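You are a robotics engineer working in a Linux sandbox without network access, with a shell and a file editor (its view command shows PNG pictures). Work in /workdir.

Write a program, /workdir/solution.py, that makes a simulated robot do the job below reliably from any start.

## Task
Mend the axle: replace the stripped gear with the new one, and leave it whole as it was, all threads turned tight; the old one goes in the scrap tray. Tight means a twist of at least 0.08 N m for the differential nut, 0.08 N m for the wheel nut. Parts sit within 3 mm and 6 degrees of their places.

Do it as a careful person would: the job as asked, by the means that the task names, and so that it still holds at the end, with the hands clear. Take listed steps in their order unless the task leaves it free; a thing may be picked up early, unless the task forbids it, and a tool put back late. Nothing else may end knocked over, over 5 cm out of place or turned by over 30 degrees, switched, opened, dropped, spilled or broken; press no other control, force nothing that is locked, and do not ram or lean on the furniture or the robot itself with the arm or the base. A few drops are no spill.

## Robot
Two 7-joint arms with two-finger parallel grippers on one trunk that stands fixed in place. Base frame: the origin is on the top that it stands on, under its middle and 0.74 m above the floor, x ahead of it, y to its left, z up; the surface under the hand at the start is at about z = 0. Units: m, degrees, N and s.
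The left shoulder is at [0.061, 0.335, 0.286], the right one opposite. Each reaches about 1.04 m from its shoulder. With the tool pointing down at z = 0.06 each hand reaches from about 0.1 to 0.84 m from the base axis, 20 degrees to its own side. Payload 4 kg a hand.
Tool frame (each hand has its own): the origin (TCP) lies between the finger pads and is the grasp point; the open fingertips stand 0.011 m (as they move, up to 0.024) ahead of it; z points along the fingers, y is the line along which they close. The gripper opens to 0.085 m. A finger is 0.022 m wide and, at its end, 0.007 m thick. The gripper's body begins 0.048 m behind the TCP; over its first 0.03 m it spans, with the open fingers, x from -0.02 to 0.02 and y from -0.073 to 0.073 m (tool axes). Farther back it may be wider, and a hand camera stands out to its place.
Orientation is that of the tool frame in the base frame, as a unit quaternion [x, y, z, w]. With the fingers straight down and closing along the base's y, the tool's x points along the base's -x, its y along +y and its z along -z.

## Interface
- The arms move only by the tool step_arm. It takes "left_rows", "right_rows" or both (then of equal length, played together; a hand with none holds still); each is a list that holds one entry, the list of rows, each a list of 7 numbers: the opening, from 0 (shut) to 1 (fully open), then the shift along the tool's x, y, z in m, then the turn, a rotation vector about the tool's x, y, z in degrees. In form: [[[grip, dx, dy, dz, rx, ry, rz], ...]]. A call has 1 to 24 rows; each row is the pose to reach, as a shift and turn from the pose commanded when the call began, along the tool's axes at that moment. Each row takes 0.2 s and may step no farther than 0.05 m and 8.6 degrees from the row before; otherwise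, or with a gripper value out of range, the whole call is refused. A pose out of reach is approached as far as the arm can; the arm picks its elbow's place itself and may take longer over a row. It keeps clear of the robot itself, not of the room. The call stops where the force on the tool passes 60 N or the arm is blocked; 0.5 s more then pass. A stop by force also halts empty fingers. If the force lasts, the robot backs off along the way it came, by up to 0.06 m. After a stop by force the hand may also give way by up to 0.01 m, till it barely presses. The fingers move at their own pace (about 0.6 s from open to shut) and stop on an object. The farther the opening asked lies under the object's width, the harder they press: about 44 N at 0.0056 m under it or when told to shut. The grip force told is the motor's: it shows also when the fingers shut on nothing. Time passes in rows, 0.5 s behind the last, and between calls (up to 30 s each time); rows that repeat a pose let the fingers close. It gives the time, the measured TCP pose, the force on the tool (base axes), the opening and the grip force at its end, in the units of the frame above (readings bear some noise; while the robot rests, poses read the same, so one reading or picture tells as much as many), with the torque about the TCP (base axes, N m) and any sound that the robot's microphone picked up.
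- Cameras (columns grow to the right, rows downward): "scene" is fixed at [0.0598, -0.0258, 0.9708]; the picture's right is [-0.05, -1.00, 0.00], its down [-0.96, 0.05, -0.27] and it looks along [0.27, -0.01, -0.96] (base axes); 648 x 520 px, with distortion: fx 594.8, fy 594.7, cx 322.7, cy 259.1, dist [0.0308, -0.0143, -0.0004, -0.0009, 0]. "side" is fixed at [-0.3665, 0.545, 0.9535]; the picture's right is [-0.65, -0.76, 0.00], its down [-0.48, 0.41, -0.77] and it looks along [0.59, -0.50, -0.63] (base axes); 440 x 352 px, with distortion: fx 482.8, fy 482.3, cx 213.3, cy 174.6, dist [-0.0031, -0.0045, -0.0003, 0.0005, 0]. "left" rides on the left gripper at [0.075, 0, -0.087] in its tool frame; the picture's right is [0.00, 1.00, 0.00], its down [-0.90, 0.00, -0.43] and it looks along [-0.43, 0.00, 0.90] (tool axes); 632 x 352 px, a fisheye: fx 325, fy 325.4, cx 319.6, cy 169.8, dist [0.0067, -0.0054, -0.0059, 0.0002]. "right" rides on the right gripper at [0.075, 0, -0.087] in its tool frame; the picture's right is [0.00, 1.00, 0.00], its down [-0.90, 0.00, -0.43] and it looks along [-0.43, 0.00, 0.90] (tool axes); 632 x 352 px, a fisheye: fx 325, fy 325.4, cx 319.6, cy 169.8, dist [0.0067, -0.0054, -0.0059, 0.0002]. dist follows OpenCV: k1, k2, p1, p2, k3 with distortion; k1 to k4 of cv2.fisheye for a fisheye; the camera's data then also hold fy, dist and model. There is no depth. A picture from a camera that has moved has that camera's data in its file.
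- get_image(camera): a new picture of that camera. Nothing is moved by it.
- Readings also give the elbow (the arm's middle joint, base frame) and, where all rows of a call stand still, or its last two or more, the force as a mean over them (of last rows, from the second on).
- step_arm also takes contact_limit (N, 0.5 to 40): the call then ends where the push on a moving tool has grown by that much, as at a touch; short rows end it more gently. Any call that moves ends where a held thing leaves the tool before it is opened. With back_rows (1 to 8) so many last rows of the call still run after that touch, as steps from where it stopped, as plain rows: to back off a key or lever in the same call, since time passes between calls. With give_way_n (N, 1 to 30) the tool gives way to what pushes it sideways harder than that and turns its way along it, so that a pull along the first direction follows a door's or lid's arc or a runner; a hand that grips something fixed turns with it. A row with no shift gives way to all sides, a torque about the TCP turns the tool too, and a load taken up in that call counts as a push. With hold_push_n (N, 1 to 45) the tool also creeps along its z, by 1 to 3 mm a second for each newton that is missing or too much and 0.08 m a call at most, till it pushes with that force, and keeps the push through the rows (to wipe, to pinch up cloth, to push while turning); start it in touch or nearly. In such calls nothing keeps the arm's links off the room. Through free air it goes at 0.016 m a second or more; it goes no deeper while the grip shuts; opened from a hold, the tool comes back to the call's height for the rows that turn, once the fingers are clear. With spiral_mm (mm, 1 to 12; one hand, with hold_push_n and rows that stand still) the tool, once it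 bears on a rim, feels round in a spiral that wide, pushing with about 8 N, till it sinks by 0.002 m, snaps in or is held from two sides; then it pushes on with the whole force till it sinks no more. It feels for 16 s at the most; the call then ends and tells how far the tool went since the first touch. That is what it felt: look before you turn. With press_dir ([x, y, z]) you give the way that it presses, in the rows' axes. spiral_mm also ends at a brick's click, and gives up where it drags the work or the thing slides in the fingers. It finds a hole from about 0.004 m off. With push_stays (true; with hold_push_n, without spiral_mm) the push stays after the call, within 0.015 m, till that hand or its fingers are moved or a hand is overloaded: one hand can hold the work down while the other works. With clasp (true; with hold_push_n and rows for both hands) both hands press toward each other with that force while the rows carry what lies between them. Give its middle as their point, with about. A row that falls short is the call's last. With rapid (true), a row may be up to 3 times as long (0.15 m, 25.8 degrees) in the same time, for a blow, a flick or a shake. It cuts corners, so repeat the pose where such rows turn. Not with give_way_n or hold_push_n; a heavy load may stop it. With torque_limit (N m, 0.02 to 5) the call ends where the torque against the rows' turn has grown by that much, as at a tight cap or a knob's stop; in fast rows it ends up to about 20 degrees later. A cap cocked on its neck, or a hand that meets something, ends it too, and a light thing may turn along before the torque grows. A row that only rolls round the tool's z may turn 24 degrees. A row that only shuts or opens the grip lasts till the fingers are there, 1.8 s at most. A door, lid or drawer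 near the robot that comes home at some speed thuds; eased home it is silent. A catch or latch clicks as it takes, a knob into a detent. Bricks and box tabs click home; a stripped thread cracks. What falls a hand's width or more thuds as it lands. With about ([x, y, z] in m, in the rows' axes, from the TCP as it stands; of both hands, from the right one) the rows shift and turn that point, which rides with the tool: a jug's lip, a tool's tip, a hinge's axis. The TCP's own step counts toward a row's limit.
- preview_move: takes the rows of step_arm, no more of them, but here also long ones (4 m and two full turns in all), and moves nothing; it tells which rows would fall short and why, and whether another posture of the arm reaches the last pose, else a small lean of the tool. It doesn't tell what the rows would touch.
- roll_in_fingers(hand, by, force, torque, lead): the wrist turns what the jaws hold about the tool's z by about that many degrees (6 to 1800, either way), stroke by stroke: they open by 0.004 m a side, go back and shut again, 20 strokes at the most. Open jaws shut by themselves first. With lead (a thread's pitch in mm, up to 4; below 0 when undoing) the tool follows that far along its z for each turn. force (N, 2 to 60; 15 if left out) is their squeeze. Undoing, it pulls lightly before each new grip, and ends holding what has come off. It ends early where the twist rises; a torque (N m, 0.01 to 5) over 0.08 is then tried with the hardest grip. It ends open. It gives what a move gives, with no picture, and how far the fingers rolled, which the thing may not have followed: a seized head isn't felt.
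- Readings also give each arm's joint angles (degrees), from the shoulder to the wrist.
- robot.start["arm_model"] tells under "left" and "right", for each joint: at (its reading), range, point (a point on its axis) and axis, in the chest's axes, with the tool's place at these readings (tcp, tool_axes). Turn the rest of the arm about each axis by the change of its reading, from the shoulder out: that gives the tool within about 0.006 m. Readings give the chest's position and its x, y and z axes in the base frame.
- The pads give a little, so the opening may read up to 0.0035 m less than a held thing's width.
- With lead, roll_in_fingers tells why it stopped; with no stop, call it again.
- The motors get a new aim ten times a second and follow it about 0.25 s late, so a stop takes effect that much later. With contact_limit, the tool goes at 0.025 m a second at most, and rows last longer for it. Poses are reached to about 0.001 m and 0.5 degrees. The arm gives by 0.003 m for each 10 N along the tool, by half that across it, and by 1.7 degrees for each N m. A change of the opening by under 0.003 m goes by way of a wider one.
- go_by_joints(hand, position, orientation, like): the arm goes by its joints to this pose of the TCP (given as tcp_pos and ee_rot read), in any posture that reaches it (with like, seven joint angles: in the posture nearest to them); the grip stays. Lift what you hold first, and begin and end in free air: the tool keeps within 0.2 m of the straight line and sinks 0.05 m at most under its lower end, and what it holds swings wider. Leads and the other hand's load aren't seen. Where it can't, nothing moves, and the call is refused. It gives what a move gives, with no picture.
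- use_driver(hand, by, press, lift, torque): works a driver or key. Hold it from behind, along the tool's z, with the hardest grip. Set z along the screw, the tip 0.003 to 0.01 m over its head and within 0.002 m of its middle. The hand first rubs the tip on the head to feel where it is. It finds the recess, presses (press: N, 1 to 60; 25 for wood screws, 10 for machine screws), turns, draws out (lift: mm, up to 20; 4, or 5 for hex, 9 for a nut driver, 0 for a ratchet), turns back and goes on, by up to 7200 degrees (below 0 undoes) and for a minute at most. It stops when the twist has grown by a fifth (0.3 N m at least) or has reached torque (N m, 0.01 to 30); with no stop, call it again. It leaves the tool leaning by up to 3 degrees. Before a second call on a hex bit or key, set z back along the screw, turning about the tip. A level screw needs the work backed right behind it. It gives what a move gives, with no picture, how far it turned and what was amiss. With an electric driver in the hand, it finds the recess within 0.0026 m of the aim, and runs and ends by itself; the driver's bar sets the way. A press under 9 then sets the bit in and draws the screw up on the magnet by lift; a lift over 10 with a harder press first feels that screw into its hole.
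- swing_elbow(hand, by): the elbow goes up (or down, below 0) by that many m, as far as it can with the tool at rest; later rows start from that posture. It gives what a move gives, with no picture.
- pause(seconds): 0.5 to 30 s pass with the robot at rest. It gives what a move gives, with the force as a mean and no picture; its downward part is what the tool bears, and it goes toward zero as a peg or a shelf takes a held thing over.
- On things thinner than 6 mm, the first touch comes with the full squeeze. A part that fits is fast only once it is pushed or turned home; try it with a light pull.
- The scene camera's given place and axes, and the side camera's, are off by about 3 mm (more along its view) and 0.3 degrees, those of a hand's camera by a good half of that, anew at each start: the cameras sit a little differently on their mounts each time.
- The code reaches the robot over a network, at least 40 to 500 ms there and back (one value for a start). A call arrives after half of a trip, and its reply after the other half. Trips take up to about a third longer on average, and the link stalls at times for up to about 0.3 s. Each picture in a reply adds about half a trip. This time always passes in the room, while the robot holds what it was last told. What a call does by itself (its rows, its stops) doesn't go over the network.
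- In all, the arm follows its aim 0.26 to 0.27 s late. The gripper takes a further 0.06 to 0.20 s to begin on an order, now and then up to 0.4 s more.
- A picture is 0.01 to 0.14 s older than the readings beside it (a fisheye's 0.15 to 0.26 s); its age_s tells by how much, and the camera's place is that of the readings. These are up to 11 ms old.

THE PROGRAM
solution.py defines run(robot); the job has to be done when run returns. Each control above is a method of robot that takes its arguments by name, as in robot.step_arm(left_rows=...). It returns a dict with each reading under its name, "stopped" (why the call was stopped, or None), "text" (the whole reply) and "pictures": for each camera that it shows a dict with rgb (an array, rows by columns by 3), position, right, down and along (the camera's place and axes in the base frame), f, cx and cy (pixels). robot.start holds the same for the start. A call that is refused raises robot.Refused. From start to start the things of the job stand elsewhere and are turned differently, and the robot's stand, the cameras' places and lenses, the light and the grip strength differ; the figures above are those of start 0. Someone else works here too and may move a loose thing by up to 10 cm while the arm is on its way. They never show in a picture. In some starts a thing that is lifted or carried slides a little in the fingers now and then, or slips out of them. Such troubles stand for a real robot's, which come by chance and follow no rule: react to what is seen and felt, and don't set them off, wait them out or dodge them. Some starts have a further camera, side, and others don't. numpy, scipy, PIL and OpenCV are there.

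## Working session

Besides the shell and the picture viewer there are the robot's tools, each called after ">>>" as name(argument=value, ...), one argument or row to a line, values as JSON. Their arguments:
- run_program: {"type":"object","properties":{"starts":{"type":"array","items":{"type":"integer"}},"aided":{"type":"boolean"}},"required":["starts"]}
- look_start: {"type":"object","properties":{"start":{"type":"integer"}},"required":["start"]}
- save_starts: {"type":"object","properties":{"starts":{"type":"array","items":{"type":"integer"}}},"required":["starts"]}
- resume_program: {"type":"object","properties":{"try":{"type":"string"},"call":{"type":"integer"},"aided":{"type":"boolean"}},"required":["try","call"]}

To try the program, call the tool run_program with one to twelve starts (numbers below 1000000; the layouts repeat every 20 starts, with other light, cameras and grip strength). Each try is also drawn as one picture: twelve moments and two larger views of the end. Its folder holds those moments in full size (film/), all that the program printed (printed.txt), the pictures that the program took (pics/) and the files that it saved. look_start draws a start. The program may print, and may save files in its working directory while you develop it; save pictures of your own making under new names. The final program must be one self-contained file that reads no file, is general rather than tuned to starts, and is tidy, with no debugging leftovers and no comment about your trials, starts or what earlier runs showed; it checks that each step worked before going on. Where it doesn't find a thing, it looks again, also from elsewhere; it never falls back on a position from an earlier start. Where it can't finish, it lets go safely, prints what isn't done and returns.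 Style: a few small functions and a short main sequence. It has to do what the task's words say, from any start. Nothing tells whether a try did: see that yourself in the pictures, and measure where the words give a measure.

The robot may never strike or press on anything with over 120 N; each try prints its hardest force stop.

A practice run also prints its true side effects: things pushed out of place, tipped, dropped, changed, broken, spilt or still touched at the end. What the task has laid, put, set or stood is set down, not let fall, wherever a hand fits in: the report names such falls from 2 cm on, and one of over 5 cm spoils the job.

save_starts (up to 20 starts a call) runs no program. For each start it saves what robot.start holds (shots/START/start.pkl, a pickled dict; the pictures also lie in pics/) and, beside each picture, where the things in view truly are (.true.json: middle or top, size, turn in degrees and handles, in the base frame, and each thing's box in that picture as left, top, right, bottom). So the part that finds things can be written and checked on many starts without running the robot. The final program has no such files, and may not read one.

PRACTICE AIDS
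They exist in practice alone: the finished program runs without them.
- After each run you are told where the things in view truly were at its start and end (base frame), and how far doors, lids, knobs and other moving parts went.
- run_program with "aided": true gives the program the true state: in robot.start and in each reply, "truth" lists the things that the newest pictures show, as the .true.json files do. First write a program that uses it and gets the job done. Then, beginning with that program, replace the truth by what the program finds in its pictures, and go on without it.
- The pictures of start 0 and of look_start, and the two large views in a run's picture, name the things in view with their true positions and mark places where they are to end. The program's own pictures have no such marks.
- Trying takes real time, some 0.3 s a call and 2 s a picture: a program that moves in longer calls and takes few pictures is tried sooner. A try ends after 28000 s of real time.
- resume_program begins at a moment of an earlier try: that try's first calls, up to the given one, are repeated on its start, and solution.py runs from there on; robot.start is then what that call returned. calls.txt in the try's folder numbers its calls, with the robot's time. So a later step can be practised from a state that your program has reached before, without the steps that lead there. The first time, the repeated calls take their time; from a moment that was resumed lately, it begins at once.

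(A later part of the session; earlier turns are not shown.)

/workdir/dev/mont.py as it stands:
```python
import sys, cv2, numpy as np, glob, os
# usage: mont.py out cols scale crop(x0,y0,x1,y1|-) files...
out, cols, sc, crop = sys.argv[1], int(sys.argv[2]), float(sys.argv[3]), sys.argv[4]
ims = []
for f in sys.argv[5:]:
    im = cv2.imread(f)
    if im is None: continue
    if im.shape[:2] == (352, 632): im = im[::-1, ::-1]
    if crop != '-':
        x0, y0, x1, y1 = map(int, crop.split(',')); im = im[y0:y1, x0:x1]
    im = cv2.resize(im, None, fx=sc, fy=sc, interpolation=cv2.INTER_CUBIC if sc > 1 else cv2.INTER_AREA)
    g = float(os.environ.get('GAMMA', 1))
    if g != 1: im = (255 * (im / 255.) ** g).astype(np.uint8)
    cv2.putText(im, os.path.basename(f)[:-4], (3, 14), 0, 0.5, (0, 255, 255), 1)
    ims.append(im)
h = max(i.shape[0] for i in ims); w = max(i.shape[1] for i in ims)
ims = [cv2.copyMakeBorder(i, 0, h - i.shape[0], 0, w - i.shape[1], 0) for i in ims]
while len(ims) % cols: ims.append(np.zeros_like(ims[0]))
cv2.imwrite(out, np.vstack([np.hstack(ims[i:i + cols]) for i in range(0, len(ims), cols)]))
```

View /tmp/a.png

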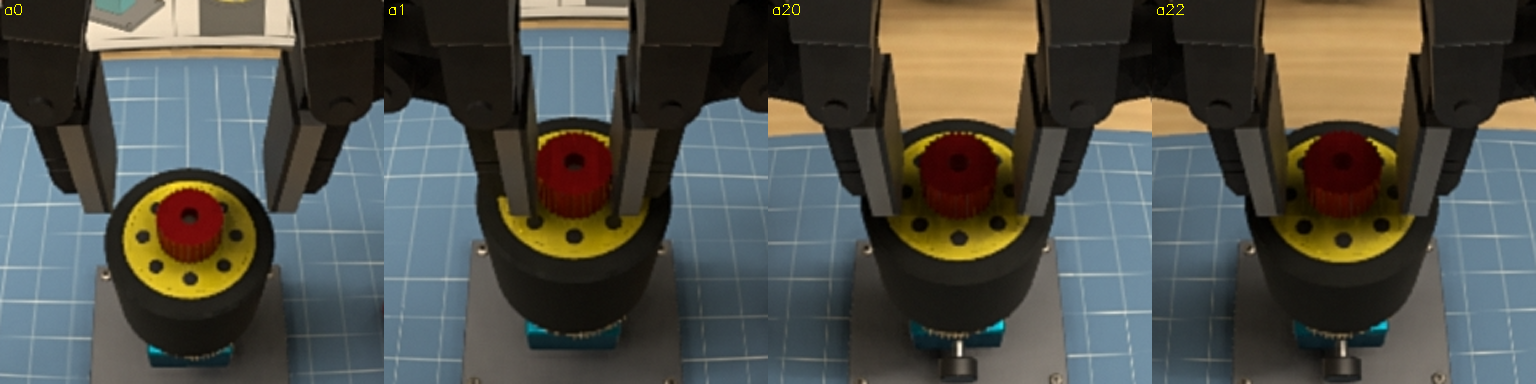

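```bash
cd /workdir; cat > dev/base.py <<'EOF'
import numpy as np, cv2, pickle, json, time
from scipy.spatial.transform import Rotation as Rot
np.set_printoptions(suppress=True, precision=4, linewidth=200)
Z = np.array([0, 0, 1.0])
LOG = open('log.txt', 'w')
def log(*a): print(*a, file=LOG, flush=True)

def down(yaw=0.0, pitch=0.0):
    return Rot.from_euler('z', yaw, degrees=True) * Rot.from_quat([0, 1, 0, 0]) * Rot.from_euler('y', -pitch, degrees=True)

def tip(gap):
    return float(np.interp(gap, [0.0, 0.02, 0.04, 0.06, 0.073, 0.085], [0.0244, 0.0244, 0.0226, 0.0188, 0.0152, 0.011]))

class Arm:
    def __init__(s, robot, side):
        s.robot, s.side, s.r = robot, side, robot.start
        s.grip = min(1.0, s.gap / 0.085) if s.r[side + '_gripper_force'] < 3 else max(0, (s.gap - 0.004) / 0.085)
        s.sync()
    def sync(s): s.cp, s.cr = s.pos, s.rot
    @property
    def pos(s): return np.array(s.r[s.side + '_tcp_pos'])
    @property
    def rot(s): return Rot.from_quat(s.r[s.side + '_ee_rot'])
    @property
    def force(s): return np.array(s.r[s.side + '_force'])
    @property
    def moment(s): return np.array(s.r[s.side + '_moment'])
    @property
    def gap(s): return s.r[s.side + '_finger_gap']
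    @property
    def J(s): return np.array(s.r[s.side + '_joint angles'])
    @property
    def yaw(s):
        x = s.rot.apply([-1, 0, 0]); return np.degrees(np.arctan2(x[1], x[0]))
    def rows(s, rows, **kw):
        s.r = s.robot.step_arm(**{s.side + '_rows': [[[float(v) for v in r] for r in rows]]}, **kw)
        last = np.array(rows[-1], float); s.grip = last[0]
        d = s.cr.apply(last[1:4]); p0 = s.cp
        s.cp, s.cr = s.cp + d, s.cr * Rot.from_rotvec(last[4:], degrees=True)
        st = s.r['stopped']
        if st and "row's line" in st and np.linalg.norm(d) > 1e-5 and np.linalg.norm(last[4:]) < 2:
            u = d / np.linalg.norm(d); s.cp = p0 + u * ((s.pos - p0) @ u)
        elif st: s.sync()
        elif 'hold_push_n' in kw: s.cp[2] = s.pos[2] - 0.0003 * s.force[2]
        elif not kw and np.linalg.norm(s.force) < 2.0:
            k = 0.3 if np.linalg.norm(s.pos - s.cp) < 0.0025 else 0.9
            s.cp = s.cp + k * (s.pos - s.cp)
            s.cr = Rot.from_rotvec(k * (s.rot * s.cr.inv()).as_rotvec()) * s.cr
        return s.r
    def move(s, pos=None, rot=None, step=0.04, hold=0, **kw):
        p = s.cp if pos is None else np.array(pos, float)
        R = s.cr if rot is None else rot
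        for _ in range(4):
            d = s.cr.inv().apply(p - s.cp)
            w = (s.cr.inv() * R).as_rotvec(degrees=True)
            n = int(max(1, np.ceil(np.linalg.norm(d) / step), np.ceil(np.linalg.norm(w) / 8)))
            s.rows([[s.grip, *(d * min(k, n) / n), *(w * min(k, n) / n)] for k in range(1, min(n + hold, 24) + 1)], **kw)
            if n <= 24 or s.r['stopped']: break
        return s.r
    def roll(s, deg, dz=0.0, rate=24, hold=0, **kw):
        n = int(np.ceil(abs(deg) / rate))
        return s.rows([[s.grip, 0, 0, dz * min(k, n) / n, 0, 0, deg * min(k, n) / n] for k in range(1, n + hold + 1)], **kw)
    def setgrip(s, gap, n=1, **kw):
        return s.rows([[float(np.clip(gap / 0.085, 0, 1)), 0, 0, 0, 0, 0, 0]] * n, **kw)
    def show(s, tag=''):
        k = s.side
        a = s.rot.apply([0, 0, 1])
        st = s.r['stopped']
        log(f"{tag:8s} t{s.r['clock']:.0f} p{np.round(s.pos*1e3,1)} e{np.round((s.pos-s.cp)*1e3,1)} yaw{s.yaw:.1f} tl{np.round(np.degrees(a[:2]),1)} F{s.force} M{s.moment} g{s.gap*1e3:.1f}/{s.r[k + '_gripper_force']:.0f} J7:{s.J[6]:.0f}", (st or '')[:110])
        ex = [l for l in s.r['text'].split('\n') if l and not l.startswith(('left', 'right', 'chest', 'clock', 'stopped in'))]
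        if ex: log('      TEXT', ex)

def snap(robot, cam, name):
    r = robot.get_image(camera=cam)
    p = r['pictures'][cam]
    pickle.dump({'pic': p, 'truth': r.get('truth'), 'r': {k: v for k, v in r.items() if k not in ('pictures', 'truth')}}, open(f'{name}.pkl', 'wb'))
    cv2.imwrite(f'{name}.png', p['rgb'][:, :, ::-1])
    return r

def truth(r, only=None, skip=('leaflet', 'scrap tray', 'carrier', 'drive cup', 'pulley', 'case')):
    for t in r.get('truth') or []:
        if not any(k in t['name'] for k in skip) and (only is None or any(k in t['name'] for k in only)):
            log('      ', t['name'], t['centre'], t['size'], 'yaw', t['yaw'], 'tilt', t['tilt'], t['foot_top_z'])
def find(r, name):
    return next((t for t in r.get('truth') or [] if name in t['name'] and 'centre' in t), None)
EOF
cat dev/base.py > solution.py; cat >> solution.py <<'EOF'

def run(robot):
    L, R = Arm(robot, 'left'), Arm(robot, 'right')
    ax = np.array([0.283, -0.01, 0])
    t0 = time.time()
    L.grip = 0.034 / 0.085
    L.move(ax + Z * 0.17, down(-30)); L.show()
    L.move(ax + Z * 0.17, down(-30)); L.show()
    L.move(ax + Z * 0.1355, down(-30)); L.show()
    for k in range(16):
        L.setgrip(0.015); L.show('grip')
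        L.roll(-288, dz=-0.0006); L.show('roll')
        z = L.cp.copy()
        L.move(z + Z * 0.002, hold=2); L.show('pull')
        r = snap(robot, 'left', f'a{k}'); truth(r, ['wheel nut'])
        if L.force[2] > -1.5:
            L.move(z + Z * 0.005, hold=2); L.show('pull2')
            if L.force[2] > -1.5: break
        L.move(z)
        L.setgrip(0.030)
        L.roll(288); L.show('back')
        L.move(np.r_[ax[:2], z[2]], down(-30))
    L.move(L.cp + Z * 0.02); L.show('off')
    truth(snap(robot, 'left', 'b'))
EOF
```

```text
(no output)
```

>>> run_program(
  starts=[0],
  aided=true,
)

```text
start 0: the program ran to its end; ended at 113 s after 66 calls; force stops 0; side effects: axle wheel nut is still touched; picture: runs/004_start0/film.png
truly, at the start (base frame, m): new gear middle [0.298, 0.155, 0.019], turned -90.0 degrees; foam wheel middle [0.283, -0.01, 0.086], turned -90.0 degrees; wheel nut middle [0.283, -0.01, 0.115], turned -90.0 degrees; stripped gear middle [0.283, -0.01, 0.056], turned -90.0 degrees; scrap tray top [0.268, -0.173, 0.006], turned 103.0 degrees; leaflet middle [0.588, -0.041, 0.133], turned -89.0 degrees; scrap tray middle [0.268, -0.173, 0.013], turned -77.0 degrees
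truly, at the end (base frame, m): new gear middle [0.298, 0.155, 0.019], turned -90.0 degrees; foam wheel middle [0.283, -0.01, 0.086], turned -90.0 degrees; wheel nut middle [0.283, -0.009, 0.145], turned 51.0 degrees; stripped gear middle [0.283, -0.01, 0.056], turned -90.0 degrees; scrap tray top [0.268, -0.173, 0.006], turned 103.0 degrees; scrap tray middle [0.268, -0.173, 0.013], turned -77.0 degrees; leaflet middle [0.588, -0.041, 0.133], turned -89.0 degrees; small bearing carrier middle [0.31, 0.38, 0.008], turned -90.0 degrees
```

```bash
cd /workdir; d=$(ls -d runs/* | tail -1); cat $d/log.txt; tail -3 $d/calls.txt
```

```text
         t2 p[281.3 -11.9 169.5] e[-0.2 -0.2 -0. ] yaw-30.2 tl[-0.2  0.4] F[ 0.1 -0.2 -0.3] M[ 0.01 -0.03 -0.03] g33.6/0 J7:134 
         t3 p[283.2  -9.6 170.1] e[0.1 0.3 0.1] yaw-30.1 tl[ 0.2 -0.4] F[-0.6  0.1  0.2] M[-0.02  0.01  0.03] g33.6/0 J7:134 
         t4 p[284.1 -11.1 135.5] e[ 0.8 -0.8  0. ] yaw-30.1 tl[ 0.3 -0.3] F[-0.2 -0.6  0.2] M[ 0.01  0.02 -0.02] g33.6/0 J7:131 
grip     t5 p[284.4 -10.4 136.5] e[ 0.7 -0.   0.7] yaw-29.7 tl[ 0.3 -0.3] F[ 0.3 -0.3  0.8] M[-0.03  0.    0.01] g19.6/25 J7:131 
roll     t9 p[282.7 -11.  137.1] e[-0.9 -0.7  0.7] yaw-101.7 tl[-0.1 -0.6] F[-3.7 -0.6  1. ] M[-0.08  0.07  0.  ] g19.6/25 J7:-81 
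pull     t11 p[282.7 -11.  137.1] e[-0.9 -0.7 -1.3] yaw-101.4 tl[-0.2 -0.7] F[-3.4 -4.1 -3.7] M[-0.08  0.1   0.  ] g19.6/25 J7:-81 
       wheel nut [0.283, -0.01, 0.115] [0.02, 0.02, 0.012] yaw -162.0 tilt 0 [0.109, 0.121]
back     t17 p[284.8  -9.8 137.1] e[1.  0.5 0.3] yaw-29.9 tl[-0.  -0.5] F[-0.9  0.1 -0.4] M[ 0.01 -0.04  0.  ] g30.5/0 J7:96 
grip     t20 p[283.1  -9.9 136.8] e[-0.1 -0.4  0.3] yaw-29.9 tl[-0.1 -0.1] F[-3.7 -1.4 -0.2] M[ 0.01 -0.02 -0.01] g19.3/26 J7:96 
roll     t24 p[283.1  -9.7 137.5] e[-0.1 -0.1  0.4] yaw-102.2 tl[-0.2 -0.1] F[-2.3 -3.5  0.9] M[-0.09  0.04 -0.01] g19.3/25 J7:-79 
pull     t25 p[283.1  -9.7 137.5] e[-0.1 -0.1 -1.6] yaw-102.2 tl[-0.1 -0.1] F[-1.9 -3.6 -3.5] M[-0.09 -0.04  0.  ] g19.3/25 J7:-79 
       wheel nut [0.283, -0.01, 0.116] [0.02, 0.02, 0.012] yaw 127.0 tilt 0 [0.11, 0.122]
back     t32 p[284.2  -8.4 136.4] e[ 0.7  0.9 -0.6] yaw-30.1 tl[0.  0.1] F[0.4 0.7 0.1] M[ 0.03 -0.04 -0.01] g30.1/0 J7:97 
grip     t34 p[283.8 -10.3 137.3] e[ 0.5 -0.7  0.2] yaw-30.0 tl[0. 0.] F[ 0.2 -2.4  2.5] M[-0.03 -0.06 -0.02] g19.6/25 J7:97 
roll     t38 p[282.9 -10.6 137.8] e[-0.4 -1.   0.1] yaw-101.6 tl[-0.  -0.3] F[-2.  -0.5  0.5] M[-0.07  0.03  0.01] g19.6/26 J7:-81 
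pull     t39 p[282.9 -10.6 137.8] e[-0.4 -1.  -1.9] yaw-101.6 tl[-0.  -0.2] F[-3.2 -0.5 -2.9] M[ 0.01  0.05 -0.01] g19.6/26 J7:-81 
       wheel nut [0.283, -0.01, 0.116] [0.02, 0.02, 0.012] yaw 54.0 tilt 0 [0.11, 0.122]
back     t46 p[284.   -9.6 137.2] e[ 0.5 -0.1 -0.2] yaw-30.1 tl[ 0.2 -0.1] F[-0.3  0.2  0.8] M[ 0.04 -0.06  0.02] g30.6/0 J7:96 
grip     t48 p[282.6  -9.8 138. ] e[-0.2  0.   0.2] yaw-30.0 tl[ 0.2 -0.1] F[-0.5  0.1  1.2] M[ 0.   -0.01  0.03] g19.8/25 J7:96 
roll     t53 p[283.   -9.5 138.5] e[0.2 0.3 0.1] yaw-101.7 tl[ 0.1 -0.1] F[ 3.8  1.9 -0.4] M[-0.04 -0.04 -0.01] g19.8/26 J7:-80 
pull     t54 p[282.9  -9.6 138.5] e[ 0.1  0.2 -1.9] yaw-101.7 tl[ 0.3 -0. ] F[ 4.3  1.  -5.2] M[ 0.01 -0.12  0.01] g19.8/25 J7:-80 
       wheel nut [0.283, -0.01, 0.117] [0.02, 0.02, 0.012] yaw -22.0 tilt 0 [0.111, 0.123]
back     t60 p[282.7 -10.8 138.6] e[-0.1 -0.7  0.1] yaw-30.0 tl[-0.2 -0.2] F[ 0.1  1.2 -0.4] M[-0.05  0.02  0.02] g29.6/0 J7:98 
grip     t62 p[283.4 -10.4 138.5] e[ 0.3 -0.1  0.1] yaw-29.8 tl[-0.2  0.2] F[0.  0.3 0.7] M[-0.02 -0.02  0.  ] g19.5/25 J7:98 
roll     t67 p[283.  -10.5 138.9] e[-0.1 -0.2 -0.1] yaw-101.7 tl[-0.  -0.2] F[ 1.3 -3.4  0.3] M[-0.07  0.    0.  ] g19.5/25 J7:-80 
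pull     t68 p[283.  -10.5 139. ] e[-0.1 -0.2 -2. ] yaw-101.8 tl[-0.1 -0.1] F[ 2.8 -3.1 -5.2] M[-0.09  0.03 -0.02] g19.5/25 J7:-80 
       wheel nut [0.283, -0.01, 0.118] [0.02, 0.02, 0.012] yaw -92.0 tilt 0 [0.112, 0.124]
back     t74 p[284.5  -9.9 139.6] e[1.  0.  0.4] yaw-30.1 tl[-0.2  0.1] F[ 1.  -0.1  0.4] M[ 0.01 -0.03  0.  ] g29.4/0 J7:98 
grip     t76 p[282.8  -9.8 138.8] e[-0.2  0.1 -0.1] yaw-29.8 tl[-0.2  0.2] F[ 0.3 -0.5  0.2] M[-0.11  0.04 -0.03] g19.8/25 J7:98 
roll     t80 p[283.1  -9.4 139.5] e[ 0.1  0.5 -0. ] yaw-102.1 tl[0.2 0.1] F[-0.3  2.9  1.6] M[ 0.04 -0.04  0.03] g19.8/25 J7:-81 
pull     t82 p[283.1  -9.3 139.5] e[ 0.1  0.6 -2. ] yaw-102.0 tl[0.1 0.1] F[ 0.9  1.3 -2.5] M[ 0.   -0.01  0.01] g19.8/25 J7:-81 
       wheel nut [0.283, -0.01, 0.118] [0.02, 0.02, 0.012] yaw -165.0 tilt 0 [0.112, 0.124]
back     t88 p[282.8 -10.2 140. ] e[-0.1 -0.4  0.6] yaw-30.0 tl[0. 0.] F[0.5 0.3 0. ] M[ 0.05 -0.08 -0.01] g30.2/0 J7:97 
grip     t90 p[283.1 -10.  139. ] e[ 0.1  0.1 -0.2] yaw-29.9 tl[ 0.1 -0. ] F[ 0.6  0.7 -0.2] M[ 0.   -0.04 -0.01] g19.7/29 J7:97 
roll     t95 p[282.9 -10.1 139.6] e[-0.1 -0.  -0.2] yaw-101.9 tl[ 0.2 -0. ] F[ 1.9  2.5 -0.3] M[ 0.08  0.   -0.02] g19.7/29 J7:-77 
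pull     t96 p[282.9 -10.  139.6] e[-0.1  0.1 -2.2] yaw-101.9 tl[ 0.1 -0.2] F[ 3.8 -0.5 -4.9] M[0.06 0.05 0.02] g19.7/29 J7:-77 
       wheel nut [0.283, -0.01, 0.119] [0.02, 0.02, 0.012] yaw 123.0 tilt 0 [0.113, 0.125]
back     t102 p[282.4 -10.3 140.2] e[-0.4 -0.1  0.3] yaw-30.1 tl[-0.2 -0.2] F[0.3 0.2 0.2] M[ 0.03  0.   -0.02] g29.6/0 J7:99 
grip     t104 p[283.4 -10.  139.9] e[0.2 0.  0. ] yaw-29.8 tl[0.  0.1] F[0.5 0.  0.8] M[-0.02 -0.02  0.04] g19.4/25 J7:99 
roll     t109 p[282.9  -9.7 141. ] e[-0.3  0.3  0.5] yaw-102.0 tl[-0.  -0.2] F[ 0.4 -2.3  0.3] M[-0.05 -0.01 -0.01] g19.4/24 J7:-77 
pull     t111 p[282.9  -9.7 142.7] e[-0.2  0.2  0.1] yaw-102.0 tl[-0.2  0. ] F[-0.6 -0.1 -0.3] M[-0.01 -0.01 -0.01] g19.4/24 J7:-78 
       wheel nut [0.283, -0.009, 0.122] [0.02, 0.02, 0.012] yaw 51.0 tilt 0 [0.116, 0.128]
pull2    t112 p[283.1  -9.8 144.8] e[-0.1  0.2 -0.5] yaw-102.0 tl[-0.2  0. ] F[ 0.3 -0.3 -0.3] M[ 0.02 -0.01  0.01] g19.4/24 J7:-78 
off      t113 p[283.5  -9.4 166.2] e[0.2 0.4 0.6] yaw-102.0 tl[-0.2  0. ] F[-1.   0.3  0.2] M[0.03 0.02 0.02] g19.4/24 J7:-79 
       new gear [0.298, 0.155, 0.019] [0.049, 0.049, 0.008] yaw -90.0 tilt 0 [0.015, 0.023]
       foam wheel [0.283, -0.01, 0.086] [0.054, 0.054, 0.044] yaw -90.0 tilt 0 [0.064, 0.108]
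       wheel nut [0.283, -0.009, 0.145] [0.02, 0.02, 0.012] yaw 51.0 tilt 0 [0.139, 0.152]
       stripped gear [0.283, -0.01, 0.056] [0.049, 0.049, 0.008] yaw -90.0 tilt 0 [0.052, 0.06]
64 112.5 s step_arm
65 113.2 s step_arm
66 113.3 s get_image
```

```bash
cd /workdir; cat >> dev/base.py <<'EOF'

def turn_to(A, yaw):
    A.roll(-(yaw - A.yaw) if abs(yaw - A.yaw) < 180 else -(yaw - A.yaw - 360 * np.sign(yaw - A.yaw)))

def park(A, xy, z, yaw, gap):
    A.move(np.r_[xy, A.cp[2]], down(yaw))
    A.move(np.r_[xy, z + 0.006], down(yaw))
    A.move(np.r_[xy, z - 0.004], down(yaw), step=0.002, contact_limit=3); A.show('set')
    A.setgrip(gap)
    A.move(A.cp + Z * 0.04)
EOF
cat dev/base.py > solution.py; cat >> solution.py <<'EOF'

def run(robot):
    L, R = Arm(robot, 'left'), Arm(robot, 'right')
    ax = np.array([0.283, -0.01, 0])
    L.grip = 0.015 / 0.085
    L.roll(-102)
    snap(robot, 'left', 'a0')
    park(L, [0.37, 0.09], 0.028, 0, 0.035)
    truth(snap(robot, 'left', 'a1'), ['wheel nut'])
    L.move([0.37, 0.09, 0.16]); L.grip = 0.075 / 0.085
    L.move(ax + Z * 0.15, down(0)); L.move(ax + Z * 0.14, down(0)); L.show()
    truth(snap(robot, 'left', 'a2'), ['wheel'])
    L.move(ax + Z * 0.105, down(0)); L.show()
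    L.setgrip(0.05); L.show('grip')
    snap(robot, 'left', 'a3')
    L.move(L.cp + Z * 0.01, step=0.004, hold=2); L.show('lift')
    L.move(L.cp + Z * 0.06, step=0.01); L.show('lift')
    truth(snap(robot, 'left', 'a4'))
    park(L, [0.40, 0.0], 0.105 - 0.062, 0, 0.075)
    truth(snap(robot, 'left', 'a5'), ['foam'])
    L.move([0.40, 0.0, 0.16]); L.grip = 0.07 / 0.085
    L.move(ax + Z * 0.145, down(0)); L.show()
    truth(snap(robot, 'left', 'a6'))
    L.move(ax + [0.02, 0, 0.135], down(0, 35)); L.show()
    snap(robot, 'left', 'a7')
    L.move(ax + Z * 0.145, down(0)); L.show()
EOF
```

```text
(no output)
```

>>> resume_program(
  try="004_start0",
  call=66,
  aided=true,
)

```text
start 0: the program ran to its end; ended at 139 s after 30 calls; force stops 0; side effects: none; picture: runs/005_start0/film.png
truly, at the start (base frame, m): new gear middle [0.298, 0.155, 0.019], turned -90.0 degrees; foam wheel middle [0.283, -0.01, 0.086], turned -90.0 degrees; wheel nut middle [0.283, -0.01, 0.115], turned -90.0 degrees; stripped gear middle [0.283, -0.01, 0.056], turned -90.0 degrees; scrap tray top [0.268, -0.173, 0.006], turned 103.0 degrees; leaflet middle [0.588, -0.041, 0.133], turned -89.0 degrees; scrap tray middle [0.268, -0.173, 0.013], turned -77.0 degrees
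truly, at the end (base frame, m): new gear middle [0.298, 0.155, 0.019], turned -90.0 degrees; differential hub middle [0.283, -0.01, 0.068], turned -90.0 degrees; thrust bearing middle [0.283, -0.01, 0.079], turned -90.0 degrees; differential spring middle [0.283, -0.01, 0.088], turned -90.0 degrees; foam wheel middle [0.399, -0.001, 0.024], turned -90.0 degrees; differential nut middle [0.283, -0.01, 0.098], turned -90.0 degrees; wheel nut middle [0.37, 0.09, 0.008], turned 152.0 degrees; stripped gear middle [0.283, -0.01, 0.056], turned -90.0 degrees; scrap tray top [0.268, -0.173, 0.006], turned 103.0 degrees; scrap tray middle [0.268, -0.173, 0.013], turned -77.0 degrees; leaflet middle [0.588, -0.041, 0.133], turned -89.0 degrees; small bearing carrier middle [0.31, 0.38, 0.008], turned -90.0 degrees; upper gear case middle [0.228, 0.409, 0.013], turned -90.0 degrees
```

```bash
cd /workdir; d=$(ls -d runs/* | tail -1); echo $d; cat $d/log.txt; tail -3 $d/calls.txt; GAMMA=0.8 python3 dev/mont.py /tmp/a.png 4 1.8 196,20,436,300 $d/a?.png
```

```text
runs/005_start0
set      t117 p[370.3  90.3  29.3] e[0.3 0.4 0. ] yaw-0.1 tl[ 0.1 -0. ] F[0.1 0.2 0.6] M[ 0.02 -0.02  0.  ] g19.5/25 J7:-148 stopped in row 5 (left hand): the force on the tool changed by as much as was asked; the commanded pose now li
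       wheel nut [0.37, 0.09, 0.008] [0.02, 0.02, 0.012] yaw 152.0 tilt 0 [0.002, 0.014]
         t122 p[283.9  -9.4 139.8] e[ 0.6  0.4 -0.1] yaw0.1 tl[-0.2  0.5] F[ 0.5 -0.1 -0.8] M[-0.01  0.01  0.  ] g75.3/0 J7:-173 
       foam wheel [0.283, -0.01, 0.086] [0.054, 0.054, 0.044] yaw -90.0 tilt 0 [0.064, 0.108]
       wheel nut [0.37, 0.09, 0.008] [0.02, 0.02, 0.012] yaw 152.0 tilt 0 [0.002, 0.014]
         t123 p[283.8 -10.7 105.1] e[ 0.6 -0.5  0.1] yaw0.1 tl[-0.3 -0.1] F[-0.3 -0.4 -0.1] M[-0.04  0.   -0.01] g75.3/0 J7:-172 
grip     t124 p[283.7 -10.4 105.3] e[ 0.5 -0.2  0.3] yaw0.1 tl[-0.3 -0. ] F[0.1 2.6 0. ] M[0.   0.02 0.  ] g53.9/21 J7:-172 
lift     t126 p[283.6 -10.2 113.3] e[ 0.4  0.  -1.7] yaw0.1 tl[-0.1 -0.1] F[ 2.3  2.3 -1.6] M[-0.03  0.01  0.02] g53.9/22 J7:-172 
lift     t128 p[281.9  -9.7 174.5] e[-0.9  0.4 -0.4] yaw0.1 tl[ 0.1 -0.1] F[ 0.2  1.1 -0.8] M[-0.02  0.04  0.01] g53.9/22 J7:-175 
       new gear [0.298, 0.155, 0.019] [0.049, 0.049, 0.008] yaw -90.0 tilt 0 [0.015, 0.023]
       differential hub [0.283, -0.01, 0.068] [0.03, 0.03, 0.016] yaw -90.0 tilt 0 [0.06, 0.076]
       foam wheel [0.281, -0.01, 0.154] [0.054, 0.054, 0.044] yaw -90.0 tilt 2 [0.131, 0.178]
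       wheel nut [0.37, 0.09, 0.008] [0.02, 0.02, 0.012] yaw 152.0 tilt 0 [0.002, 0.014]
       stripped gear [0.283, -0.01, 0.056] [0.049, 0.049, 0.008] yaw -90.0 tilt 0 [0.052, 0.06]
set      t132 p[400.1   0.3  44.5] e[ 0.   0.1 -0. ] yaw0.2 tl[ 0.1 -0.1] F[ 0.7 -0.2  0.1] M[ 0.04 -0.05  0.  ] g53.9/22 J7:-166 stopped in row 4 (left hand): the force on the tool changed by as much as was asked; the commanded pose now li
       foam wheel [0.399, -0.001, 0.024] [0.054, 0.054, 0.044] yaw -90.0 tilt 0 [0.002, 0.046]
         t137 p[281.6  -9.2 145.2] e[-1.   0.6  0.1] yaw-0.3 tl[ 0.2 -0.2] F[-0.5  0.9 -1.2] M[ 0.02 -0.04  0.02] g70.6/0 J7:-174 
       new gear [0.298, 0.155, 0.019] [0.049, 0.049, 0.008] yaw -90.0 tilt 0 [0.015, 0.023]
       differential hub [0.283, -0.01, 0.068] [0.03, 0.03, 0.016] yaw -90.0 tilt 0 [0.06, 0.076]
       thrust bearing [0.283, -0.01, 0.079] [0.018, 0.018, 0.006] yaw -90.0 tilt 0 [0.076, 0.082]
       differential spring [0.283, -0.01, 0.088] [0.015, 0.015, 0.011] yaw -90.0 tilt 0 [0.082, 0.093]
       foam wheel [0.399, -0.001, 0.024] [0.054, 0.054, 0.044] yaw -90.0 tilt 0 [0.002, 0.046]
       differential nut [0.283, -0.01, 0.098] [0.02, 0.02, 0.009] yaw -90.0 tilt 0 [0.094, 0.103]
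       wheel nut [0.37, 0.09, 0.008] [0.02, 0.02, 0.012] yaw 152.0 tilt 0 [0.002, 0.014]
       stripped gear [0.283, -0.01, 0.056] [0.049, 0.049, 0.008] yaw -90.0 tilt 0 [0.052, 0.06]
         t138 p[282.5  -9.8 145.8] e[-2.   0.   1.1] yaw-0.2 tl[ 0.5 -0.1] F[-0.2 -0.1  0.3] M[-0.01 -0.01 -0.04] g70.6/0 J7:-174 
         t138 p[280.6  -9.7 145.4] e[-1.7  0.2  0.3] yaw0.2 tl[-3.5  0.1] F[-0.1 -0.4 -0.3] M[-0.01 -0.02 -0.01] g70.6/0 J7:-174 
94 137.6 s step_arm
95 137.7 s get_image
96 138.5 s step_arm
```

View /tmp/a.png

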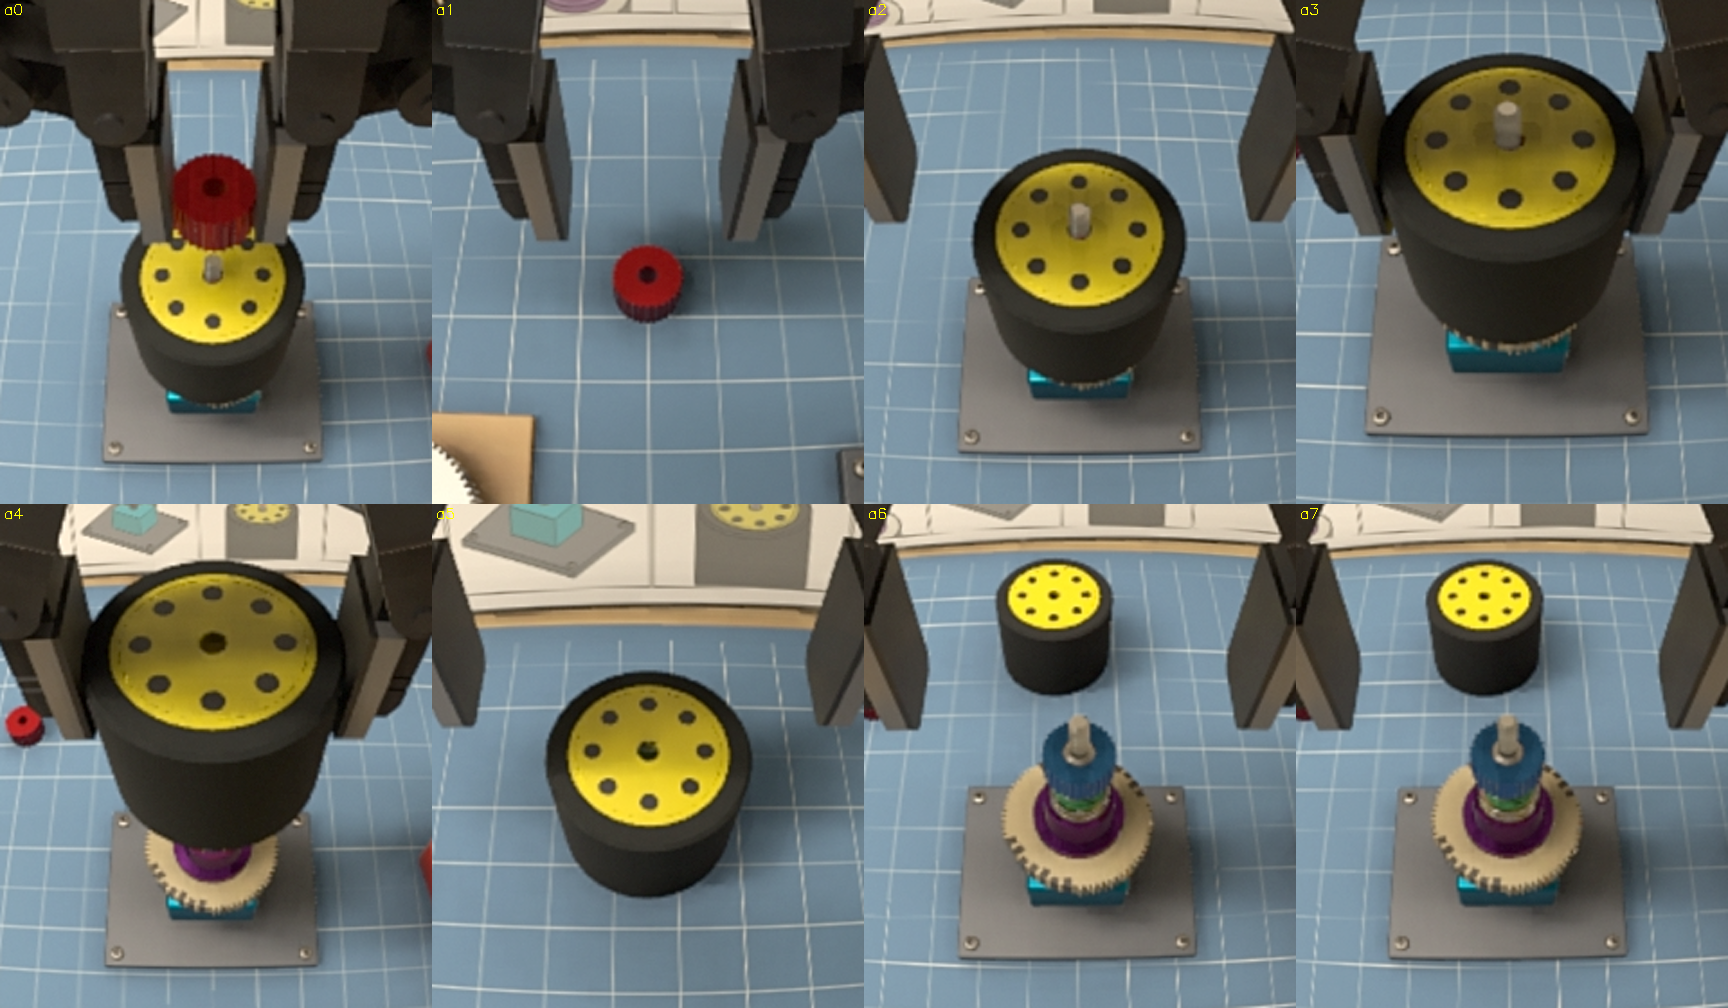

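```bash
cd /workdir; cat dev/base.py > solution.py; cat >> solution.py <<'EOF'

def run(robot):
    L, R = Arm(robot, 'left'), Arm(robot, 'right')
    ax = np.array([0.283, -0.01, 0])
    L.grip = 0.034 / 0.085
    L.move(ax + Z * 0.16)
    L.roll(360); L.sync(); L.show()
    L.move(ax + [0.0, 0, 0.125], down(0, 40)); L.show()
    snap(robot, 'left', 'a0')
    L.move(ax + Z * 0.16, down(0)); L.show()
    L.move(ax + Z * 0.14, down(-30)); L.show()
    L.move(ax + Z * 0.1185, down(-30)); L.show()
    for k in range(16):
        L.setgrip(0.014)
        L.roll(-288, dz=-0.0007); L.show('roll')
        z = L.cp.copy()
        L.move(z + Z * 0.002, hold=2); L.show('pull')
        r = snap(robot, 'left', f'c{k}'); truth(r, ['differential nut', 'spring'])
        if L.force[2] > -1.5:
            L.move(z + Z * 0.005, hold=2); L.show('pull2')
            if L.force[2] > -1.5: break
        L.move(z)
        L.setgrip(0.030)
        L.roll(288)
        L.move(np.r_[ax[:2], z[2]], down(-30))
    L.move(ax + Z * 0.155, step=0.008); L.show('off')
    L.roll(258)
    truth(snap(robot, 'left', 'a1'))
    park(L, [0.37, 0.15], 0.027, 0, 0.035)
    truth(snap(robot, 'left', 'a2'), ['differential nut'])
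    for name, z0, zt, g, xy in [('spring', 0.082, 0.084, 0.015, [0.42, 0.15]), ('bearing', 0.076, 0.0772, 0.018, [0.42, 0.09]), ('hub', 0.060, 0.066, 0.02, [0.36, -0.07]), ('stripped', 0.052, 0.052, 0.048, [0.268, -0.173])]:
        L.move(np.r_[L.cp[:2], 0.16]); L.grip = (g + 0.016) / 0.085
        L.move(ax + Z * 0.16, down(0)); L.move(ax + Z * 0.14, down(0))
        truth(snap(robot, 'left', f'b{name}0'), [name])
        L.move(ax + Z * (zt + tip(g)), down(0)); L.show(name)
        L.setgrip(g - 0.005); L.show('grip')
        L.move(L.cp + Z * 0.01, step=0.004, hold=2); L.show('lift')
        L.move(ax + Z * 0.16, step=0.008); L.show('lift')
        truth(snap(robot, 'left', f'b{name}1'), [name])
        park(L, xy, 0.002 + zt - z0 + tip(g) + (0.004 if name == 'stripped' else 0), 0, g + 0.012)
        truth(snap(robot, 'left', f'b{name}2'), [name])
    L.move(np.r_[L.cp[:2], 0.16]); L.grip = 0.07 / 0.085
    L.move(ax + Z * 0.145, down(0)); L.show()
    truth(snap(robot, 'left', 'a3'))
    L.move(ax + [0.0, 0, 0.105], down(0, 40)); L.show()
    snap(robot, 'left', 'a4')
    L.move(ax + Z * 0.16, down(0)); L.show()
EOF
```

```text
(no output)
```

>>> resume_program(
  try="005_start0",
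  call=96,
  aided=true,
)

```text
start 0: the program ran to its end; ended at 343 s after 143 calls; force stops 0; side effects: none; picture: runs/006_start0/film.png
truly, at the start (base frame, m): new gear middle [0.298, 0.155, 0.019], turned -90.0 degrees; foam wheel middle [0.283, -0.01, 0.086], turned -90.0 degrees; wheel nut middle [0.283, -0.01, 0.115], turned -90.0 degrees; stripped gear middle [0.283, -0.01, 0.056], turned -90.0 degrees; scrap tray top [0.268, -0.173, 0.006], turned 103.0 degrees; leaflet middle [0.588, -0.041, 0.133], turned -89.0 degrees; scrap tray middle [0.268, -0.173, 0.013], turned -77.0 degrees
truly, at the end (base frame, m): new gear middle [0.298, 0.155, 0.019], turned -90.0 degrees; differential hub middle [0.361, -0.07, 0.01], turned -89.0 degrees; thrust bearing middle [0.421, 0.089, 0.005], turned -90.0 degrees; differential spring middle [0.419, 0.149, 0.008], turned -90.0 degrees; foam wheel middle [0.399, 0.0, 0.024], turned -90.0 degrees; differential nut middle [0.372, 0.15, 0.007], turned 156.0 degrees; wheel nut middle [0.37, 0.09, 0.008], turned 152.0 degrees; stripped gear middle [0.27, -0.173, 0.01], turned -89.0 degrees; scrap tray top [0.268, -0.173, 0.006], turned 103.0 degrees; scrap tray middle [0.268, -0.173, 0.013], turned -77.0 degrees; leaflet middle [0.588, -0.041, 0.133], turned -89.0 degrees; small bearing carrier middle [0.31, 0.38, 0.008], turned -90.0 degrees
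```

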